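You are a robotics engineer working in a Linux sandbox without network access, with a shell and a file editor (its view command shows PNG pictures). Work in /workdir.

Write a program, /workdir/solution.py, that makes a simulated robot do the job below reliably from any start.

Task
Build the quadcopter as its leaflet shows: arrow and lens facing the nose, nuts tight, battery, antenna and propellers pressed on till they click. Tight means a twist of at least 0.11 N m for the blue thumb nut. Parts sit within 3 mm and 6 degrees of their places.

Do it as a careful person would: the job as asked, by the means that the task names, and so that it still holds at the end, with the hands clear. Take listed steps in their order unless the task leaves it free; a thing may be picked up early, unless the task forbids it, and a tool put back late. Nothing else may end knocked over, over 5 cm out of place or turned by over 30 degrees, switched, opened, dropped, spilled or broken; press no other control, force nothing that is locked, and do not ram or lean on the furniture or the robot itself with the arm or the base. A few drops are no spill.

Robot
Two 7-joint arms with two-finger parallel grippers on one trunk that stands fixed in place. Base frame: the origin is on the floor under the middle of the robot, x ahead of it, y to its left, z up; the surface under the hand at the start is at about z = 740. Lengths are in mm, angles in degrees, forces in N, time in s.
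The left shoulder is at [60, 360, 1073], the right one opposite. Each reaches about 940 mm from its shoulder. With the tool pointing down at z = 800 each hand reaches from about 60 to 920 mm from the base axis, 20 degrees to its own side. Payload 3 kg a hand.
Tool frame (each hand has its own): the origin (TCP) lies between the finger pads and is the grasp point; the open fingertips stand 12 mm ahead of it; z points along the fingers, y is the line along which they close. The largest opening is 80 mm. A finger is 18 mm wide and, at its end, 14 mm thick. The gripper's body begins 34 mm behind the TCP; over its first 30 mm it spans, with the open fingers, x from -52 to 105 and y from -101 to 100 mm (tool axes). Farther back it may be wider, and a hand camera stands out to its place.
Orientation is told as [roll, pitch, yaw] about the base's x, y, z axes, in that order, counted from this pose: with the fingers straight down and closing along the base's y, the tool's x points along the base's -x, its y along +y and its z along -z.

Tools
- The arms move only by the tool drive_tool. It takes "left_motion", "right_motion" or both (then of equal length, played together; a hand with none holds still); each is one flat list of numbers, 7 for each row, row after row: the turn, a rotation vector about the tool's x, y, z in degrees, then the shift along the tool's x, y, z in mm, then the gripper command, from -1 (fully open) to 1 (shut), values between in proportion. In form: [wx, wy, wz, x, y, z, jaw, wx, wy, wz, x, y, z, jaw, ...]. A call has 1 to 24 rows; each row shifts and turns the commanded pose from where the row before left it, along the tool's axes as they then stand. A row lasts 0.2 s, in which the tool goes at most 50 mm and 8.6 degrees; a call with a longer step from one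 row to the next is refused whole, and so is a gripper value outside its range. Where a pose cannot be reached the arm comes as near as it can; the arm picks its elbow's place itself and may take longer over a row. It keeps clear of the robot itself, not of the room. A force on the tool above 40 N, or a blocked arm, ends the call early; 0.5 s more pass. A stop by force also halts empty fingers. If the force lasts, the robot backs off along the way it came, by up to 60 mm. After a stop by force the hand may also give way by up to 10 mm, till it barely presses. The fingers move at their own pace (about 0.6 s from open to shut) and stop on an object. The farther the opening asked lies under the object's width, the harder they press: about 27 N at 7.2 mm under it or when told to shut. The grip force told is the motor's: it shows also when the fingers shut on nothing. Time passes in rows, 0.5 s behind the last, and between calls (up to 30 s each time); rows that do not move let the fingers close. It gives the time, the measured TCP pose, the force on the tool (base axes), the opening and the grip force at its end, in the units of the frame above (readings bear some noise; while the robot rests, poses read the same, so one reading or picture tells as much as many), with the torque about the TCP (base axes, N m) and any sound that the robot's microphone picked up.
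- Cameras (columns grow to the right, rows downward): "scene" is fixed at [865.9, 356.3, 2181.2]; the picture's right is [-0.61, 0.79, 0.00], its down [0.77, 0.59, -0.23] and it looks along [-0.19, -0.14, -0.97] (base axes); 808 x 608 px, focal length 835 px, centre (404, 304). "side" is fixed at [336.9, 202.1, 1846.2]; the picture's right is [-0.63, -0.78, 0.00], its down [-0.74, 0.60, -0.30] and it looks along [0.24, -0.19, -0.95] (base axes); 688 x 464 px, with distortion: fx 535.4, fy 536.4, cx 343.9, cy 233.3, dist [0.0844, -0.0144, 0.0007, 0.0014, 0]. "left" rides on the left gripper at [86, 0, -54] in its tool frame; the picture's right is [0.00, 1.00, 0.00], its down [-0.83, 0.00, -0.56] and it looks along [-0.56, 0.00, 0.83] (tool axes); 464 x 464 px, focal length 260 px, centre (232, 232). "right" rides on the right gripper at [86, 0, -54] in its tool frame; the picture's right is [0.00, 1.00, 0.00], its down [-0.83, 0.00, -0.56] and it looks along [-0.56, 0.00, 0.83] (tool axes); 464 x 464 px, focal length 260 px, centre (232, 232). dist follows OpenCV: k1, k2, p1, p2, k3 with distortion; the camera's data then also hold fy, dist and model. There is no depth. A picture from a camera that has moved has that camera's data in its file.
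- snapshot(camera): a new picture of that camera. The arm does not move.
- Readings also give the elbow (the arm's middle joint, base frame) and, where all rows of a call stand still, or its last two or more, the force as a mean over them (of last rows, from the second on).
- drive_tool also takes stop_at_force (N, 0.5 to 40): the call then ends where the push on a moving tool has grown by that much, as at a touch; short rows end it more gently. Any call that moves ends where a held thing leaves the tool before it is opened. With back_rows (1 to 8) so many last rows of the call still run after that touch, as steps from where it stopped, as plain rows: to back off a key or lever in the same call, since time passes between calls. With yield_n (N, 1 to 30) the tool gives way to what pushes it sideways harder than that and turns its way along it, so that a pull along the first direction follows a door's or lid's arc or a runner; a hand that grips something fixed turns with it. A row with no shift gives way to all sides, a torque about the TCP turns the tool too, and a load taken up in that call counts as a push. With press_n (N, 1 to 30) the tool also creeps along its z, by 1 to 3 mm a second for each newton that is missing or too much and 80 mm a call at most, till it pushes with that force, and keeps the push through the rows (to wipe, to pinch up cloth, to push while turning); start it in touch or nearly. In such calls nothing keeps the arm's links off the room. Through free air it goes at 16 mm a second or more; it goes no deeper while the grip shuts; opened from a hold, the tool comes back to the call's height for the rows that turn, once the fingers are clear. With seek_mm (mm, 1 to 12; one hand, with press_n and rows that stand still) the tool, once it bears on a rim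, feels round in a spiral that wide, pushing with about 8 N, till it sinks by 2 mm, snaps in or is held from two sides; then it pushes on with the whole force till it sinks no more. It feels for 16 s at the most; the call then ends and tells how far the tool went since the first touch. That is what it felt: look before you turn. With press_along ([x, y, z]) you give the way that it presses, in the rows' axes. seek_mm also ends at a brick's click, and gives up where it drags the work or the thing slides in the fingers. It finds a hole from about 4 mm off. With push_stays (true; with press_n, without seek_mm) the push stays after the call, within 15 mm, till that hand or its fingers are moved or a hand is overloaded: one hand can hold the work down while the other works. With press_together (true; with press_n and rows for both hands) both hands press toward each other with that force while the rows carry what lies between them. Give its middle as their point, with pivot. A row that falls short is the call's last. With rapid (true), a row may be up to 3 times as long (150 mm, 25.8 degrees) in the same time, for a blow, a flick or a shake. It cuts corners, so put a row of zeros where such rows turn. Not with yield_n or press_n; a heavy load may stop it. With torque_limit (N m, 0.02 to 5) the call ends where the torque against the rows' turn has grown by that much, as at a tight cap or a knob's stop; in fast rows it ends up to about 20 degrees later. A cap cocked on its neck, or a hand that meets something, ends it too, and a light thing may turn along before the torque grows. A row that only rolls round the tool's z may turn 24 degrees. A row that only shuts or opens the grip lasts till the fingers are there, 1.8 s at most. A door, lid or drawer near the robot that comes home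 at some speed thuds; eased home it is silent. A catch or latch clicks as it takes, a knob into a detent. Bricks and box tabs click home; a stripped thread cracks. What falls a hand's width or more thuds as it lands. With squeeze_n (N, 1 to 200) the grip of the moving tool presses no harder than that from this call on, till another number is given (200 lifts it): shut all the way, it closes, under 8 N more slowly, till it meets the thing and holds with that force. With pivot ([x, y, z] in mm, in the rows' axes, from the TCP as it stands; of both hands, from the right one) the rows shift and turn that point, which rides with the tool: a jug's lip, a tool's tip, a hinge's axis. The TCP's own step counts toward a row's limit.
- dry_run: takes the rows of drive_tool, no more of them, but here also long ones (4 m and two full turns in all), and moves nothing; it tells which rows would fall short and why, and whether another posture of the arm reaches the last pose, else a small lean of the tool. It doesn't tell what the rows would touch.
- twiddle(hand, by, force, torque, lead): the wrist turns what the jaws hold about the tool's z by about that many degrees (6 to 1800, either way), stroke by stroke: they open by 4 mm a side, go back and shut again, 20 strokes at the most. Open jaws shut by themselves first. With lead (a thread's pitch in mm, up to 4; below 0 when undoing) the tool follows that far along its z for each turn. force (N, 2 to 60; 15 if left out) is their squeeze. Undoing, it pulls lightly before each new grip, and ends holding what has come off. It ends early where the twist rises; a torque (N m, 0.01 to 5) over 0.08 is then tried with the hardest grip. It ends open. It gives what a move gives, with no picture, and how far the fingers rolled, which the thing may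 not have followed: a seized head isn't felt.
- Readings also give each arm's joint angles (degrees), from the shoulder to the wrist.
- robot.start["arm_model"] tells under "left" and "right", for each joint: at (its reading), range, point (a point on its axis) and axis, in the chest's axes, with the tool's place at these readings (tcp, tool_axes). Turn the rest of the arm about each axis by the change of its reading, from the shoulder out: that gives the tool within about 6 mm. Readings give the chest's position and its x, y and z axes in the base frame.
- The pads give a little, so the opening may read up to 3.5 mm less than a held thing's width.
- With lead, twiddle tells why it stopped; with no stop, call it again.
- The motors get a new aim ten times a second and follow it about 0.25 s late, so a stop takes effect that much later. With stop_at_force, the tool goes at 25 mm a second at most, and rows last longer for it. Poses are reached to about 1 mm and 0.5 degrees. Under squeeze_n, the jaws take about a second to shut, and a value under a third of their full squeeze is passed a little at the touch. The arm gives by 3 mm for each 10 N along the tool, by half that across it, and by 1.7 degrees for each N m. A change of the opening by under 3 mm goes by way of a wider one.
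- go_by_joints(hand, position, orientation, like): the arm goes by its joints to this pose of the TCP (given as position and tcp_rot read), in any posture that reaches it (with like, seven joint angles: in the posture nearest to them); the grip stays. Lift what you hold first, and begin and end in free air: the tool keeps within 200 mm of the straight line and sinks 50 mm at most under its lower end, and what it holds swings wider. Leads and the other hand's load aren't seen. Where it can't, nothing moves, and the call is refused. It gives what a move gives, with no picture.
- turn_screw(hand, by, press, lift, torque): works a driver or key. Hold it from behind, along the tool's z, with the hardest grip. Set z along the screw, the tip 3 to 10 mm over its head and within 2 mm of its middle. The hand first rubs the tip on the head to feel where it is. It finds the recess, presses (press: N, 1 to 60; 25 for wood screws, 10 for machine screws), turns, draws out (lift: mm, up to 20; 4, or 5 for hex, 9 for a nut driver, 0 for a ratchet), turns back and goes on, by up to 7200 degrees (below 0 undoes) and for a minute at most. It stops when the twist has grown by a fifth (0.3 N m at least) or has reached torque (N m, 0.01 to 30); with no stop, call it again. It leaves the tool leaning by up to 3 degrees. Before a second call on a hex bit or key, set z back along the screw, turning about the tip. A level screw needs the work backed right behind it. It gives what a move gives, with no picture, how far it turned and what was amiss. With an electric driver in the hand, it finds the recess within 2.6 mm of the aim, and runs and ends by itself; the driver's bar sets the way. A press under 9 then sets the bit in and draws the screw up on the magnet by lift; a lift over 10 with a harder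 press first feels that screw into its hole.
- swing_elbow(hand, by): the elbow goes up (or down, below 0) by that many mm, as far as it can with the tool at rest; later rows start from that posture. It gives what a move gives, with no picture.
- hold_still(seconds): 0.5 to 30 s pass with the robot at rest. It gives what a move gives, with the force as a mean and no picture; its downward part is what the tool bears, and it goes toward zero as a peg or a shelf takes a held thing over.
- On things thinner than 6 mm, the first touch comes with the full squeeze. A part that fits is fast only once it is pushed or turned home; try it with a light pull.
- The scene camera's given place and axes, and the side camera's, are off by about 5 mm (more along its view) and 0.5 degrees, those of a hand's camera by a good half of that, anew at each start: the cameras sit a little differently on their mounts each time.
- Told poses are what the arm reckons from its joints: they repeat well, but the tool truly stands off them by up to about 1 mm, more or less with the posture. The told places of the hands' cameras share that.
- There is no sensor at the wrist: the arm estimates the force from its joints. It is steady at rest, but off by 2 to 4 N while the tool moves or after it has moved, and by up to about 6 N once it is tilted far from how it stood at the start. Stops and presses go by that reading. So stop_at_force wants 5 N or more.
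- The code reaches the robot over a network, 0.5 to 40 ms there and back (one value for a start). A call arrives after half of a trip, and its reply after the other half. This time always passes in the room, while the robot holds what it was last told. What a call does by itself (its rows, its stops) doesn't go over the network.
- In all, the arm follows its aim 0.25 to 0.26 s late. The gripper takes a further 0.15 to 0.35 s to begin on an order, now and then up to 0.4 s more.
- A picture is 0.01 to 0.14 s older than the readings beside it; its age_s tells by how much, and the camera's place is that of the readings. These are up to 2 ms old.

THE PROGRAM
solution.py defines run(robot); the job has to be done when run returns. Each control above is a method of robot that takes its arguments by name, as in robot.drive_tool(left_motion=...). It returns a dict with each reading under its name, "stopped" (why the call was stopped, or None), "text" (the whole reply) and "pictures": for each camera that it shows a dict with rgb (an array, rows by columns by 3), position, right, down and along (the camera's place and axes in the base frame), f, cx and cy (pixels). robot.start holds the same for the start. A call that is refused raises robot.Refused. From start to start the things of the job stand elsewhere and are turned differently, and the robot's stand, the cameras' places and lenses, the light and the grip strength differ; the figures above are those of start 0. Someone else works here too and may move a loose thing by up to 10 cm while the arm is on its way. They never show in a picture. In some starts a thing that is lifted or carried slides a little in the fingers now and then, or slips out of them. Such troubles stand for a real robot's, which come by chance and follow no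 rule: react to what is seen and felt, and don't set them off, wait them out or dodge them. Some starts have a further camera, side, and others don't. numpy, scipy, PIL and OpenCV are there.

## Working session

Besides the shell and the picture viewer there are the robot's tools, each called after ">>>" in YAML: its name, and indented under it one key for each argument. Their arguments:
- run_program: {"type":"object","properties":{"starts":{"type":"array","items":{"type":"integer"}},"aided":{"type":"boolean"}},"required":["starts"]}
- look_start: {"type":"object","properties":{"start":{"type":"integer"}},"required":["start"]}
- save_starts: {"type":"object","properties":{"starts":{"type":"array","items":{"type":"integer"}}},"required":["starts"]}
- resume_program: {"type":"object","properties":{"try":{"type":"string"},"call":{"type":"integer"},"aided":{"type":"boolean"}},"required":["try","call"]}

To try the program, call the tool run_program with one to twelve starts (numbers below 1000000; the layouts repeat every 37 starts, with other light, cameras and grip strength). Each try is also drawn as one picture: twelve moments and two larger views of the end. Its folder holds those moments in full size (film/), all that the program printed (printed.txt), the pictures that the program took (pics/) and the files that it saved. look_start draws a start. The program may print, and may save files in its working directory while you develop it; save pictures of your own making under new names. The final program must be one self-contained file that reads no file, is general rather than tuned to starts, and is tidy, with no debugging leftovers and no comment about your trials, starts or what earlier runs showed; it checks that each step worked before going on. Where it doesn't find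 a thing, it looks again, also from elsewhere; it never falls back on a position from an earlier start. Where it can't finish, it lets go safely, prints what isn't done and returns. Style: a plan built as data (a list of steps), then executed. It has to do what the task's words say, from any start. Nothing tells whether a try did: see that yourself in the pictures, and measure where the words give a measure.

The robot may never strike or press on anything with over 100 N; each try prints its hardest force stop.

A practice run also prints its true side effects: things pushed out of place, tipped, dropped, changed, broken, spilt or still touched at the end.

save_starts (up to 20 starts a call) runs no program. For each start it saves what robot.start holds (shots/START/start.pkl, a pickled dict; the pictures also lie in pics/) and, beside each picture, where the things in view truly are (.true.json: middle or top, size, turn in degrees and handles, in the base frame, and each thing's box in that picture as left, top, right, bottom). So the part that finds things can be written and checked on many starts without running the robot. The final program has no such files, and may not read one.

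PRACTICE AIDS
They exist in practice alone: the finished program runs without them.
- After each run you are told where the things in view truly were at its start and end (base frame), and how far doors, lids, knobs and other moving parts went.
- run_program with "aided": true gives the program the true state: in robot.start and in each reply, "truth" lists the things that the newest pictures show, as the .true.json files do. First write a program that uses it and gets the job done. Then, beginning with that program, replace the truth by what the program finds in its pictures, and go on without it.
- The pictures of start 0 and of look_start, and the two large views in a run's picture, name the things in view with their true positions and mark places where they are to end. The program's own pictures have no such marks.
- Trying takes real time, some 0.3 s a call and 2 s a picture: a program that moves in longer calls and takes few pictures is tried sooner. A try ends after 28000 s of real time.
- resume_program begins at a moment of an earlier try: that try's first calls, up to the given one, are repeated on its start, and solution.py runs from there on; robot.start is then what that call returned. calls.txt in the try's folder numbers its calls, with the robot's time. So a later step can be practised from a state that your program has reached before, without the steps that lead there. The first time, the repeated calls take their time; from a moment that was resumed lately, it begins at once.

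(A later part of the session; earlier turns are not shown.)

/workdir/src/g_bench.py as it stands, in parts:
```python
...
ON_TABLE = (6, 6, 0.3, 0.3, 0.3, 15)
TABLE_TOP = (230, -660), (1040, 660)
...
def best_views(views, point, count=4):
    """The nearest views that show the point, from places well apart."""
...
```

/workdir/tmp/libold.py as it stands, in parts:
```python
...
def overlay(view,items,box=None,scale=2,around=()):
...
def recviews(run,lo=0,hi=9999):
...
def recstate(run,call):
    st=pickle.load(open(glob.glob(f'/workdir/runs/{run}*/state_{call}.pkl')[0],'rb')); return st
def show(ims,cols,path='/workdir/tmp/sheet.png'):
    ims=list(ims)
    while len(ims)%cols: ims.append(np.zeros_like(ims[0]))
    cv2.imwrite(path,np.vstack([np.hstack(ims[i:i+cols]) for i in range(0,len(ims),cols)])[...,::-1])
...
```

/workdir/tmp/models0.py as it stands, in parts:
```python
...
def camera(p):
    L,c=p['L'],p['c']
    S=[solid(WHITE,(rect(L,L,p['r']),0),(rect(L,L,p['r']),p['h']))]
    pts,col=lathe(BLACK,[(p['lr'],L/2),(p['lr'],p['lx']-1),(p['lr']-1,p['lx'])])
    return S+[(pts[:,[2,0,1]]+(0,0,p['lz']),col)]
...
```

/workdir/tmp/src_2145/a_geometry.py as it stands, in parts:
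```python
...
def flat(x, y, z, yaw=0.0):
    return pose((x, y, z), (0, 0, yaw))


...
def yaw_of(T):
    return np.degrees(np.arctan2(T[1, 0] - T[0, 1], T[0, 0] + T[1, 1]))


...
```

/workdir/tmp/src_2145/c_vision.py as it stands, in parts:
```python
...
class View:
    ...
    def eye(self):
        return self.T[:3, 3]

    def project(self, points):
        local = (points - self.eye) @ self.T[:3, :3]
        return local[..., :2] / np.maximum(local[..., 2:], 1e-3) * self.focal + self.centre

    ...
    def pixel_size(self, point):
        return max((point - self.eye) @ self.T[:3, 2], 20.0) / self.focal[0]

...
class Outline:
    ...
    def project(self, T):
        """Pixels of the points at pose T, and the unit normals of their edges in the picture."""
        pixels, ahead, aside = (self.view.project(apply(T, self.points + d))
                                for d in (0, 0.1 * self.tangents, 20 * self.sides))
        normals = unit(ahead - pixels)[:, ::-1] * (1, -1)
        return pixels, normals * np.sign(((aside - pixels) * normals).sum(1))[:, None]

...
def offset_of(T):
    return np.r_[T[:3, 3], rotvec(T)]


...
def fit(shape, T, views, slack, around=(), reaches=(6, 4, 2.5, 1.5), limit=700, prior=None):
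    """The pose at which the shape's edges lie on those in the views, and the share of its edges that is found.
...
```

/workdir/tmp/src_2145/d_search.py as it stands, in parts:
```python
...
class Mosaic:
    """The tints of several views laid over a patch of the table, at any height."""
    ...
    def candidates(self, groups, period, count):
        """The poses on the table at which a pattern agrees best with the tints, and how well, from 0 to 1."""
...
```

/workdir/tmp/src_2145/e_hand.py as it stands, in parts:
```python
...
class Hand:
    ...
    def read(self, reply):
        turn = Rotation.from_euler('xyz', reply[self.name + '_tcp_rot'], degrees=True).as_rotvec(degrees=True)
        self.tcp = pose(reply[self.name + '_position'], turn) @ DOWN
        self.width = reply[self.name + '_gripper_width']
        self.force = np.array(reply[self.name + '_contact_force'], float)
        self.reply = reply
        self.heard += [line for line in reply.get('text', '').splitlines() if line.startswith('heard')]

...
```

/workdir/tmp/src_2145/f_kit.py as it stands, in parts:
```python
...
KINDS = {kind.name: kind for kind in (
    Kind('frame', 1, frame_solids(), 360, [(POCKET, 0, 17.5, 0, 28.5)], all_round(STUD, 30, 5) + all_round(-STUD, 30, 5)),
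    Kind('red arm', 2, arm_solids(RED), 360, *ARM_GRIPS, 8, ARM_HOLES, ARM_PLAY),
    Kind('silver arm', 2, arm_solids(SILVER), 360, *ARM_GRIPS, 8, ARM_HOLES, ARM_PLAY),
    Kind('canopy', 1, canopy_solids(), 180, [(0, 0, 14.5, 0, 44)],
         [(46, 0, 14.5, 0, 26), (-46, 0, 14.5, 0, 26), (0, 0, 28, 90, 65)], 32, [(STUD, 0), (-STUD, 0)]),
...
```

```bash
cd /workdir && awk -F'[][ ]' '$2>=249' runs/040_start4/log.txt | grep -v "search\|\]  True" | cut -c1-200; echo; awk -F'[][ ]' '$2>=327 && $2<400' runs/040_start6/log.txt | grep -v "search\|\]  True" | cut -c1-200; echo;  awk -F'[][ ]' '$2>=107 && $2<200' runs/040_start0/log.txt | grep -v "search\|\]  True" | cut -c1-200
```

```text
[249 367s] SETBACK injected camera [539.2 87.8 839. ] []
[251 369s] SETBACK truth [([549.0, -10.0, 755.0], 90)]
[251 369s] SETBACK dropped on purpose
[258 380s] tumbled camera [(0.49, 0.87, array([557., -18., 749.]), 32), (0.44, 0.86, array([445., 110., 745.]), 4), (0.43, 0.85, array([559., -12., 742.]), 13)]
[258 380s] shift camera right [ 3.7 1.39 24.77 -7.85 -7.85 -89.75] 0.00 5.62
[260 389s] sight camera [ 0.1 -9.98 -6.68 -13.65 -3.51 -6.35] 0.60 0.58
[260 389s] SETBACK the camera has moved
[260 389s] shift camera left [ 3.67 -1.08 33.8 -12.89 12.89 89.33] 0.00 10.67
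[263 399s] sight camera [ 2.23 -1.79 -5.37 -9.04 -5.42 -0.93] 0.61 0.62
[263 399s] SETBACK the camera has moved
[263 399s] shift camera right [ 3.67 4.34 33.22 8.26 8.26 -89.72] 0.00 74.65
[266 411s] sight camera [ 1.78 -1.09 1.09 -7.99 -1.63 1.57] 0.63 0.66
[266 411s] SETBACK the camera has moved
[292 432s] fetch camera [553.76 -11.38] 234.29 0.50 (233.78 left)
[292 432s] shift camera right [ -1.68 0.15 27.26 15.55 -5.65 -149.87] 30.00 42.77
[295 467s] sight camera [ 0.76 1.73 6.63 0.46 -0.62 3.35] 0.49 0.48
[297 469s] sight camera [ 0.11 0.46 -0.25 0. 0.01 -1.03] 0.39 0.35
[303 480s] tumbled camera [(0.78, 0.88, array([553., 4., 756.]), 90), (0.78, 0.88, array([553., 4., 756.]), 90), (0.66, 0.88, array([554., -23., 756.]), 90)]
[303 480s] SETBACK the camera is not where it was
[303 480s] shift camera left [ -0.2 -18. 7.19 55.16 -56.27 75.92] 0.00 12.53
[306 496s] sight camera [ 0.1 0.46 -0.97 0.03 -0.23 -4.1 ] 0.82 0.82
[308 497s] sight camera [-0.74 2.57 1.06 4.15 1.84 1.53] 0.83 0.82
[310 500s] down [-0.35 0.18 -4.21 -0.14 0.17 -0.08] [ 0.6 -1.1 1.2] stopped in row 5 (left hand): the force on the tool changed by as much as was asked; the commanded pose now lies on the row's line, 
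[311 502s] SETBACK a finger came down on something beside the camera
[311 502s] shift camera left [ 3.67 -9.88 28.24 52.38 -52.38 78.51] 0.00 17.59
[313 506s] sight camera [ 0.72 -2.83 -0.55 -1.93 -1.68 0.77] 0.96 0.83
[315 507s] sight camera [ 0.04 1.29 -0.14 -1.05 -0.23 -3.15] 0.79 0.67
[317 511s] down [ 0.08 0.47 -0.55 -0.17 0.33 0.15] [ 0.6 -1.5 0.6] None
[318 512s] shut 28.10 29.05 [ 0.5 -0.1 0.7]
[319 512s] held [-0.68 0.51 0.01 0.58 0.54 -0.18] 0.68 [ 3.66 -10.73 28.52 51.71 -51.77 79.19]
[320 513s] place camera (341.19 [ 440. -120. 742. -0.32 -16.47 178.94] [ 436.28 -114.63 771.98 -43.66 -43.66 -82.11]) 410
[322 522s] load [ 0.07 -0.13 1.62 0.07 0.64 -1.01] 0.45 4.23 94
[322 522s] SLID [-1.34 -0.21 -0.84 0.67 -0.06 0.99]
[323 524s] touch [-0.99 -3.84 21.68 0.06 0.36 -0.4 ] [-1.9 0.7 -0.1] stopped in row 2 (left hand): the force on the tool changed by as much as was asked; the commanded pose now lies on the row's line,
[324 525s] SETBACK something lies where the camera was to be laid
[324 525s] SAVED camera
[324 525s] STEP withdraw (cpu 119 wall 780)
[325 526s] place camera (357.21 [ 520. -160. 742.06 -2.69 14.02 -150.82] [ 514.08 -157.03 770.43 -29.23 -50.63 -54.97]) 410
[326 533s] SHORT left hand out of reach, approached as far as the arm can: row 3 (row 3: joint 6 at its end (1 is at the shoulder); short by 13.0 mm and 5.0 degrees) | left joints allow a turn about t
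[329 548s] SHORT left hand out of reach, approached as far as the arm can: row 10 (row 10: joint 2, 4 at its end (1 is at the shoulder); short by 9.0 mm and 2.0 degrees) | left joints allow a turn abo
[332 556s] load [-0.15 -0.03 0.03 -0.03 0.67 -1.17] 0.50 0.51 94
[332 556s] SLID [ 0.04 0.05 -0.08 0.81 0.03 1.08]
[333 557s] touch [-2.94 -6.37 18.44 -0.94 0.37 -0.39] [-0.9 1.3 1.3] stopped in row 2 (left hand): the force on the tool changed by as much as was asked; the commanded pose now lies on the row's line,
[334 558s] SETBACK something lies where the camera was to be laid
[335 560s] place camera (356.81 [700. -80. 742.14 -7.24 9.32 -92.32] [694.49 -83.79 770.47 -0. -56. -0. ]) 410
[337 568s] load [ 0.03 -0.06 -0.17 -0.06 -0.1 -0.34] 0.51 0.33 94
[338 570s] touch [ 1.08 -3.69 20.72 0.12 -0.21 -0.36] [-2.1 0.1 -1.4] stopped in row 2 (left hand): the force on the tool changed by as much as was asked; the commanded pose now lies on the row's line
[339 571s] SETBACK something lies where the camera was to be laid
[340 572s] place camera (355.48 [700. 220. 742.14 -7.24 9.32 -92.32] [694.49 216.21 770.47 -0. -56. -0. ]) 410
[342 577s] load [ 0.02 -0.03 -0.18 -0.04 -0.04 -0.36] 0.51 0.40 94
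[343 578s] touch [-0.72 -4.4 20.59 0.08 0.24 0.26] [-0.1 0.8 1.4] stopped in row 2 (left hand): the force on the tool changed by as much as was asked; the commanded pose now lies on the row's line, as
[352 600s] tumbled camera [(0.91, 0.99, array([686., 220., 751.]), 92), (0.87, 0.92, array([686., 220., 751.]), 92), (0.84, 0.89, array([686., 221., 752.]), 92)]
[352 600s] shift camera left [ 3.67 7.01 13.46 -57.58 57.58 76. ] 0.00 10.87
[354 610s] sight camera [ 0.93 -3.69 -2.8 -0.58 0.19 -0.27] 0.80 0.80
[356 612s] sight camera [-0.23 1.67 1.87 -1.87 -0.25 -0.46] 0.69 0.71
[358 615s] down [-0.01 -0.11 -0.47 0.05 -0.05 -0.31] [-1.2 -0.3 -0.1] None
[359 616s] shut 28.30 29.05 [-1. -0.7 -0.1]
[360 616s] held [ 0.18 0.28 -0.51 -0.07 -0.61 -0.64] 0.75 [ 3.68 7.2 14.06 -57.45 57.87 77.23]
[361 617s] place camera (11.05 [700. 220. 743.42 14.83 13.63 88.27] [697.61 223.55 759.07 -84.5 0. 158.93]) 410
[364 631s] load [ 0.44 -0.1 0.16 0.3 -1.08 0.16] 0.80 0.90 114
[364 631s] SLID [ 0.3 -0.15 0.08 0.45 -0.28 1. ]
[366 634s] touch [ 0.49 0.27 -0.28 0.16 -0.13 -0.34] [-1.4 1. 2.1] None
[376 658s] tumbled camera [(0.84, 0.94, array([698., 220., 740.]), 2), (0.83, 0.95, array([698., 220., 740.]), 1), (0.83, 0.89, array([698., 220., 740.]), 2)]
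[404 705s] SAVED end
[404 705s] LEFT ['camera']
[405 705s] VERDICT ['camera:[174.9 92.7 -4. ] -21 tilt 0', 'canopy:[312.3 341.9 -20. ] 67 tilt 0', 'orange prop:[ 40.6 -524.9 -32. ] 0 tilt 0', 'orange prop:[ 142. -307.4 -32. ] 0 tilt 0', 'green prop

[327 474s] SETBACK truth [([369.0, -29.0, 754.0], 102)]
[327 474s] SETBACK dropped on purpose
[334 486s] tumbled camera [(0.75, 0.87, array([380., -35., 755.]), 93), (0.75, 0.88, array([380., -35., 755.]), 93), (0.67, 0.86, array([362., -14., 753.]), 88)]
[334 486s] shift camera right [ 3.76 14.87 17.92 -46.91 -46.44 -81.48] 0.00 11.20
[337 501s] sight camera [ 0.43 2.95 -0.64 3.98 -0.9 -0.89] 0.83 0.71
[339 502s] sight camera [-0.02 -0.61 -0.51 3.8 -0.05 3.04] 0.82 0.77
[339 502s] SETBACK the camera has moved
[339 502s] shift camera right [ 3.67 13.8 16.39 -52.37 52.37 78.51] 0.00 13.27
[342 513s] sight camera [ 0.07 -1.44 -0.28 2.12 -0.69 -0.6 ] 0.90 0.90
[344 515s] sight camera [ 0.01 1.09 0.87 0.33 0.13 -1.21] 0.88 0.92
[346 518s] down [ 0.18 0.38 -0.79 -0.15 0.35 0.36] [-2.8 -0.6 3.9] None
[347 520s] shut 28.10 29.05 [-1.1 0. -0.4]
[348 520s] held [-0.33 0. -0. -0. -0. 0. ] 0.35 [ 3.67 13.58 16.19 -52.33 52.34 77.96]
[349 521s] place camera (6.95 [620. 120. 742.17 3.7 15.09 149.82] [ 611.77 113.06 760.72 57.82 33.38 -108.74]) 410
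[355 544s] touch [ 0.75 -0.47 4.31 -0.3 0.06 0.58] [-0.3 2.7 -2.4] stopped in row 8 (right hand): the arm was blocked (forearm on something outside); the commanded pose is now the measured one
[356 546s] SETBACK something lies where the camera was to be laid
[357 547s] place camera (5.05 [700. 40. 742.17 3.7 15.09 149.82] [ 691.77 33.06 760.72 57.82 33.38 -108.74]) 410
[361 555s] touch [-2.72 0.43 9.3 -0.6 0.21 -0.37] [-1.5 3.1 -1.1] stopped in row 5 (right hand): the arm was blocked (forearm on something outside); the commanded pose is now the measured one
[362 557s] SETBACK something lies where the camera was to be laid
[363 558s] place camera (6.37 [560. 220. 742.17 6.67 12.15 120. ] [ 549.4 218.1 760.72 71.54 19.17 -134.54]) 410
[367 566s] touch [ 0.76 0.2 1.37 -0.1 -0.27 0.07] [-1.5 0.3 4.7] None
[377 586s] tumbled camera [(0.92, 0.93, array([560., 221., 740.]), 1), (0.92, 0.93, array([560., 221., 740.]), 1), (0.9, 0.89, array([560., 221., 740.]), 1)]

[107 165s] SETBACK truth [([611.0, 459.0, 760.0], 0), ([519.0, 164.0, 751.0], 119)]
[107 165s] SETBACK dropped on purpose
[114 177s] tumbled silver arm [(0.56, 0.68, array([530., 150., 760.]), 120), (0.54, 0.64, array([530., 150., 760.]), 120), (0.48, 0.55, array([530., 149., 760.]), 118)]
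[114 177s] shift silver arm left [ 45. 12.8 26.07 -91.05 91.05 52.08] 0.00 30.76
[116 190s] sight silver arm [-0.05 -0.26 -0.21 -1.48 -0. -0.1 ] 0.64 0.63
[118 192s] sight silver arm [ 0.45 1. -0.06 0.08 -0.17 0.28] 0.68 0.72
[120 195s] down [-0.03 0.12 -0.04 -0.3 -0.09 -0.33] [-0.3 0.2 1.5] None
[121 196s] shut 26.60 27.94 [-0.7 -0.3 1.5]
[122 196s] held [ 0.04 -0.71 -0.5 0.78 -0.57 0.04] 0.79 [ 44.89 13.68 26.13 -91.58 91.81 52.09]
[123 197s] place silver arm (6.02 [620. 260. 750.77 38.99 66.69 104.35] [ 613.56 307.89 774.21 71.54 19.17 -134.54]) 410
[125 210s] load [ 0. -0.09 -0. -0.14 -0. -0.02] 0.87 0.09 493
[127 213s] touch [ 0.3 0.58 0.64 0.1 -0.21 0.09] [-2.3 -2.7 6.5] None
[137 231s] tumbled silver arm [(0.7, 0.88, array([625., 262., 752.]), 93), (0.66, 0.78, array([625., 262., 752.]), 93), (0.62, 0.67, array([625., 262., 752.]), 93)]
[137 231s] shift silver arm left [ 45. 6.66 29.45 -46.62 -46.62 -80.97] 0.00 9.89
[139 244s] sight silver arm [-0.01 0.35 -0.6 -1.07 -0.13 -0.81] 0.74 0.74
[141 246s] sight silver arm [-0. 0.62 -0.05 1.11 0.05 0.65] 0.65 0.61
[143 249s] down [-1. -0.52 0.39 -0.14 0.27 0.02] [-0.9 1.1 0.2] None
[144 251s] shut 27.00 27.94 [-1.6 0.6 0.4]
[145 251s] held [-0.41 -0.17 -0.15 -0.09 0.02 0.22] 0.76 [ 45.35 5.72 30.08 -46.33 -46.39 -81.22]
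[146 252s] place silver arm (347.80 [660. 220. 740.81 2.67 2.83 90.08] [656.04 265.4 771.11 -0. -56. -0. ]) 401
[148 260s] load [ 0.03 -0.23 0.08 0.26 -0.02 -0.16] 0.77 0.32 413
[149 261s] touch [-0.17 1.69 21.03 -0.1 0.13 0.23] [-0.6 -4.2 -0.6] stopped in row 1 (left hand): the force on the tool changed by as much as was asked; the commanded pose now lies on the row's line, 
[150 263s] SETBACK something lies where the silver arm was to be laid
[151 264s] place silver arm (350.57 [700. 80. 740.81 3.12 1.92 60.09] [719.27 121.3 771.11 -14.65 -54.67 -27.55]) 401
[153 269s] load [ 0.01 -0.17 0.02 0.18 -0.04 -0.1 ] 0.68 0.23 413
[154 270s] touch [-0.98 1.44 20.4 -0. -0.06 -0.11] [ 1.7 -1.5 1.7] stopped in row 2 (left hand): the force on the tool changed by as much as was asked; the commanded pose now lies on the row's line, a
[155 272s] SETBACK something lies where the silver arm was to be laid
[156 273s] place silver arm (352.05 [500. 440. 740.81 3.12 1.92 60.09] [519.27 481.3 771.11 -14.65 -54.67 -27.55]) 401
[158 281s] load [ 0.08 -0.11 -0.09 -0.03 0. 0.13] 0.72 0.43 413
[159 282s] touch [ 0.37 1.64 20.66 0.1 0.17 0.04] [ 0.1 -2.6 -0.2] stopped in row 2 (left hand): the force on the tool changed by as much as was asked; the commanded pose now lies on the row's line, a
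[160 283s] SETBACK something lies where the silver arm was to be laid
[161 284s] place silver arm (352.39 [660. 380. 740.81 3.12 1.92 60.09] [679.27 421.3 771.11 -14.65 -54.67 -27.55]) 401
[163 289s] load [ 0.09 -0.15 -0.23 0.5 -0.2 -0.07] 0.52 0.66 413
[163 289s] SLID [-0.23 -0.01 0.41 -0.04 0.5 0.21]
[164 290s] touch [ 0.84 1.43 19.91 0.7 -0.31 0.1 ] [ 0.8 -2.5 1.5] stopped in row 2 (left hand): the force on the tool changed by as much as was asked; the commanded pose now lies on the row's line, a
[168 295s] sight silver arm [ 0.75 -0.55 -0.32 -0.03 -0.07 0.03] 0.74 0.73
[195 322s] fetch silver arm [660.85 381.84] 1.95 0.89 (1.06 left)
[198 345s] sight silver arm [-0.83 0.04 0.12 0.01 -0.04 -0.09] 0.79 0.78
```

```bash
cd /workdir && cat > tmp/t43.py <<'E'
exec(open('/workdir/tmp/t31.py').read())
ims=[]
for run in ('040_start11','036_start11','035_start22'):
    V=list(recviews(run,0,25).values()); st=recstate(run,39)
    for v in V:
        d=st['hands'][v.h=='right']['cam']; v.camera.error,v.camera.gains=d[1:]
    m=Mosaic(V,*TABLE_TOP); k=KINDS['camera']; c=(917,-179) if '11' in run else (790,6)
    C=m.candidates(k.pattern,360,21); print([(round(a,2),T[:2,3].round(),round(yaw_of(T))) for T,a in C[:8]])
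    T,a=min(C,key=lambda r:np.linalg.norm(r[0][:2,3]-c)); views=best_views(V,T[:3,3]); print(a,offset_of(T),[v.eye.round() for v in views])
    reach=max(3,4/views[0].pixel_size(T[:3,3]))
    R=[fit(k.shape,T@flat(x,y,0,t),views,ON_TABLE,(),(reach,reach/1.5,2,1.5),150) for x,y in ((0,0),) for t in range(0,360,45)]
    print([(round(s,2),offset_of(U)[[0,1,5]].round()) for U,s in R])
    R2=[fit(k.shape,T@flat(x,y,0,t),views,ON_TABLE,(),(reach,reach/1.5,2,1.5),150) for x in (-9,0,9) for y in (-9,0,9) for t in range(0,360,45)]
    U,s=max(R2,key=lambda r:r[1]); print(s,offset_of(U))
    U=max(R,key=lambda r:r[1])[0]
    ims+=[overlay(v,[(k.shape,U)],(v.project(U[None,:3,3])[0],150),6) for v in views]
show(ims,4)
E
python tmp/t43.py
```

```text
[(0.86, array([270., 510.]), 164), (0.84, array([ 852., -465.]), 55), (0.83, array([ 910., -178.]), -87), (0.83, array([ 842., -538.]), 44), (0.82, array([ 840., -660.]), 22), (0.78, array([ 840., -510.]), -33), (0.78, array([ 665., -632.]), 44), (0.78, array([ 268., -340.]), 153)]
0.8342121839523315 [ 910.   -177.5   740.      0.      0.    -87.27] [array([ 626., -165., 1159.]), array([ 627., -395., 1160.]), array([ 625.,  115., 1161.]), array([ 421., -164., 1160.])]
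[(0.34, array([ 910., -177.,  -90.])), (0.33, array([ 916., -176.,  -51.])), (0.31, array([ 908., -177.,   -0.])), (0.33, array([ 916., -176.,   35.])), (0.27, array([ 910., -177.,   90.])), (0.42, array([ 917., -175.,  116.])), (0.27, array([ 907., -177.,  180.])), (0.25, array([ 916., -177., -133.]))]
0.8103763537731369 [ 919.16 -177.2   739.99    0.03   -0.01  -89.83]
[(0.86, array([270., 510.]), 164), (0.85, array([ 852., -465.]), 55), (0.84, array([ 912., -178.]), -87), (0.83, array([ 842., -538.]), 44), (0.82, array([ 840., -660.]), 33), (0.78, array([ 665., -632.]), 44), (0.78, array([ 270., -340.]), 164), (0.78, array([ 840., -510.]), -33)]
0.8397504687309265 [ 912.5  -177.5   740.      0.      0.    -87.27] [array([ 625., -166., 1159.]), array([ 626., -396., 1160.]), array([ 625.,  115., 1162.]), array([ 421., -165., 1160.])]
[(0.71, array([ 919., -177.,  -91.])), (0.33, array([ 917., -175.,  -57.])), (0.64, array([ 919., -177.,    2.])), (0.32, array([ 917., -175.,   36.])), (0.58, array([ 920., -177.,   92.])), (0.42, array([ 918., -175.,  115.])), (0.52, array([ 920., -177., -180.])), (0.45, array([ 919., -177., -110.]))]
0.719484406131795 [ 919.5  -176.74  740.07   -0.01   -0.    -89.34]
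[(0.85, array([ 840., -660.]), 33), (0.85, array([270., 510.]), 164), (0.83, array([ 842., -535.]), 44), (0.8, array([ 852., -462.]), 55), (0.78, array([ 840., -508.]), -33), (0.77, array([608., 615.]), -33), (0.77, array([ 268., -340.]), 153), (0.77, array([ 840., -635.]), -33)]
0.7665787935256958 [790.     5.   740.     0.     0.   -10.91] [array([ 621., -119., 1160.]), array([ 619.,  116., 1166.]), array([ 416., -118., 1160.]), array([ 415.,  116., 1168.])]
[(0.55, array([790.,   6., -13.])), (0.31, array([792.,   7.,  30.])), (0.48, array([790.,   6.,  78.])), (0.34, array([791.,   7., 141.])), (0.44, array([790.,   6., 166.])), (0.35, array([ 791.,    8., -126.])), (0.47, array([ 790.,    5., -104.])), (0.36, array([791.,   7., -47.]))]
0.5769083184155932 [791.26   9.37 740.01   0.01  -0.01 -14.63]
```

```bash
cd /workdir && wc -l src/*.py && cat exp/cfg.json && cat tmp/ed6.py | head -20 && cat src/g_bench.py
```

```text
   153 src/a_geometry.py
   102 src/b_parts.py
   239 src/c_vision.py
   194 src/d_search.py
   164 src/e_hand.py
   136 src/f_kit.py
   136 src/g_bench.py
   605 src/h_moves.py
   288 src/i_job.py
  2017 total
{"drop":0.12,"most":2,"cap":1400}
def sub(p,a,b):
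    s=open(p).read(); assert s.count(a)==1,(p,a,s.count(a)); open(p,'w').write(s.replace(a,b))
sub('src/i_job.py','''        """Looks at the whole drone from two sides."""
''','''        """Looks at the whole drone from two sides; a part that has come off is pressed on anew."""
        pressed = {earlier.name: earlier for earlier in PLAN if earlier.action == 'click'}
        for name, earlier in pressed.items():
            if name not in self.bench.built:
                self.click(earlier)
''')
sub('src/i_job.py','''        if amiss:
            raise Setback('not at''','''        for name in pressed.keys() & amiss:
            del self.bench.built[name]
        if amiss:
            raise Setback('not at''')
sub('src/i_job.py',"raise Setback(f'the {step.name} does not go on')","raise Blocked(f'the {step.name} does not go on')")
sub('src/i_job.py',"            except (Setback, self.hands[0].robot.Refused) as setback:\n","            except Exception as setback:\n                note('', isinstance(setback, Setback) or 'SETBACK ' + traceback.format_exc()[-900:])\n")
sub('src/g_bench.py','''    return [(rest, pattern(Shape([(apply(rest, points), colour) for points, colour in kind.solids])))
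            for rest in rests if apply(rest, kind.shape.points)[:, 2].max() < 70]
''','''    shown = [(rest, pattern(Shape([(apply(rest, points), colour) for points, colour in kind.solids])))
             for rest in rests if apply(rest, kind.shape.points)[:, 2].max() < 70]


# ---------------------------------------------------------------- what is known of the bench

ON_TABLE = (6, 6, 0.3, 0.3, 0.3, 15)
TABLE_TOP = (230, -660), (1040, 660)
RIVALS = {'red': 'white', 'white': 'red', 'orange': 'mint', 'mint': 'orange'}


class Room:
    """Tells how deep a hand, and what it holds, would come into a relief."""

    def __init__(self, furniture, parts):
        loose = Relief()
        for part in parts:
            loose.add(apply(part.T, part.kind.top))
        self.near, self.far, self.wide = (Relief(np.maximum(furniture.grown(a).heights, loose.grown(b).heights))
                                          for a, b in ((5, 2.5), (10, 5), (25, 12)))
        self.far.heights += 3
        self.wide.heights += 12 * (self.wide.heights > 0)

    def depth(self, poses, opening, load=np.zeros((0, 3)), wide=False):
        """For each pose; `load` are points in the tool's axes. With `wide`, a good way round things is asked for."""
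        poses = np.array(poses)
        return np.max([(self.wide if wide else relief).depth(points @ poses[:, :3, :3].transpose(0, 2, 1) + poses[:, None, :3, 3]).max(1)
                       for points, relief in ((np.vstack([finger_points(opening), load]), self.near), (BODY_POINTS, self.far))], 0)

    def cramping(self, hand, poses):
        """About how deep the hand's forearm would come into things at these poses."""
        return min(self.far.depth(hand.forearm(np.array(poses))).max(), 80)


class Bench:
    """The furniture, the loose parts, and the parts of the drone under the names of their steps."""

    def __init__(self):
        self.furniture, self.loose, self.built = Relief(), [], {}

    def parts(self, but=None):
        return [part for part in (*self.loose, *self.built.values()) if part is not but]

    def room(self, but=None):
        return Room(self.furniture, self.parts(but))

    def around(self, part):
        return [other.thing for other in self.parts(part)
                if np.linalg.norm((other.T - part.T)[:2, 3]) < other.kind.radius + part.kind.radius + 30]

    def drone(self):
        """The built parts as one."""
        T = self.built['frame'].T
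        return Part(merged(self.built.values(), T), T)

    def move_drone(self, T):
        change = T @ inv(self.built['frame'].T)
        for part in self.built.values():
            part.T = change @ part.T


def best_views(views, point, count=4):
    """The nearest views that show the point, from places well apart."""
    chosen = []
    for view in sorted(views, key=lambda view: np.linalg.norm(view.eye - point)):
        if view.clear(point[None])[0] > 0.5 and (len(views) <= count or all(np.linalg.norm(view.eye - v.eye) > 60 for v in chosen)):
            chosen.append(view)
    return chosen[:count]


def miscoloured(kind, T, views):
    """Whether the views show a motor or a propeller at pose T in the colour of the other sort."""
    return any(np.mean([sample(tints(view)[RIVALS[name]] - tints(view)[name], view.project(apply(T, points))) for view in views]) > 0.2
               for name, points in kind.pattern.items() if name in RIVALS and kind.count == 2)


def search(kind, mosaic, taken=(), count=1, least=0.36):
    """Up to `count` parts of this kind, upright or toppled, that the mosaic's views show apart from the taken parts."""
    occupied = Relief()
    for part in taken:
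        occupied.add(apply(part.T, part.kind.top))

    def free(kind, T):
        return (occupied.at(apply(T, kind.top)) > 0).mean() < 0.3
    turns = {'camera': range(0, 360, 45), 'flight controller': range(0, 360, 90)}.get(kind.name, (0,))
    kept = []
    for form, spread in itertools.product((kind, *kind.toppled), ((0,), (-9, 0, 9))):
        found = []
        for T, agreement in mosaic.candidates(form.pattern, form.period, count + (20 if kind.name == 'camera' else 6)):
            views = best_views(mosaic.views, T[:3, 3])
            if views and agreement > 0.4 and free(form, T) and not miscoloured(form, T, views) and len(found) * len(spread) ** 2 < 27:
                reach = max(3, 4 / views[0].pixel_size(T[:3, 3]))
                T, support = max((fit(form.shape, T @ flat(x, y, 0, turn), views, ON_TABLE, (), (reach, reach / 1.5, 2, 1.5), 150)
                                  for x in spread for y in spread for turn in turns), key=lambda result: result[1])
                found.append((support * agreement ** 0.5, levelled(T)))
        note('search', form.name, form is kind, len(spread), [(round(score, 2), T[:2, 3].round()) for score, T in sorted(found, key=lambda r: -r[0])[:count + 1]])
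        for score, T in sorted(found, key=lambda result: -result[0]):
            if score > least and free(form, T):
                occupied.add(apply(T, form.top))
                kept.append(Part(form, T))
                if len(kept) == count:
                    return kept
    return kept


@functools.cache
def attitudes(kind):
    """Ways in which a fallen part may lie, each with the pattern that it then shows."""
    axes = [(1, 0, 0), (-1, 0, 0), (0, 1, 0), (0, -1, 0)][:1 if kind.period == ROUND else 4]
    rests = [np.eye(4)] + [pose(rot=tilt * np.array(axis)) for tilt in (14, 35, 62, 90) for axis in axes]
    rests = [raised(rest, -apply(rest, kind.shape.points)[:, 2].min()) for rest in rests]
    shown = [(rest, pattern(Shape([(apply(rest, points), colour) for points, colour in kind.solids])))
             for rest in rests if apply(rest, kind.shape.points)[:, 2].max() < 70]
    return [(rest, groups) for rest, groups in shown if len(groups) > 1]


def tumbled(kind, mosaic, others):
    """The pose of a part that may lie any way, on the table or on the other parts, and how well the views bear it out."""
    def known(T):
        return any(part.kind.name.split()[-1] == kind.name.split()[-1] and np.linalg.norm((part.T - T)[:3, 3]) < 12
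                   and (kind.radius < 30 or abs(part.T[:3, 0] @ T[:3, 0]) > 0.97) for part in others)

    def refined(T, agreement, slack, reaches, limit):
        around = [part.thing for part in others if np.linalg.norm((part.T - T)[:2, 3]) < part.kind.radius + kind.radius]
        T, support = kind.fit(T, best_views(mosaic.views, T[:3, 3]), slack, around, reaches, limit)
        return support * agreement ** 0.5 * (apply(T, kind.shape.points)[:, 2].min() > TABLE - 2.5 and not known(T)), T, agreement
    guesses = [(agreement, raised(T, lift) @ rest) for (rest, groups), lift in itertools.product(attitudes(kind), (0, 10, 22, 36))
               for T, agreement in mosaic.candidates({name: points + (0, 0, lift) for name, points in groups.items()}, 360, 4)]
    found, tried = [], collections.Counter()
    for agreement, T in sorted(guesses, key=lambda guess: -guess[0]):
        spot = tuple(np.rint(T[:2, 3] / 30))
        if len(found) < 45 and tried[spot] < 15 and not known(T):
            tried[spot] += 1
            found += [refined(T @ flat(0, 0, 0, turn), agreement, (6, 6, 6, 15, 15, 15), (8, 5, 3, 2), 120)
                      for turn in (range(0, 360, 90) if kind.name in ('camera', 'flight controller') and T[2, 2] > 0.9 else (0,))]
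    found = [refined(T, agreement, (4, 4, 4, 10, 10, 10), (4, 2.5, 1.5), 400) for _, T, agreement in sorted(found, key=lambda r: -r[0])[:6]]
    note('tumbled', kind.name, [(round(s, 2), round(a, 2), T[:3, 3].round(), round(tilt_of(T))) for s, T, a in sorted(found, key=lambda r: -r[0])[:3]])
    return max(found, key=lambda result: result[0] + 0.04 * (not askew(result[1])), default=(0, None))[:2]
```

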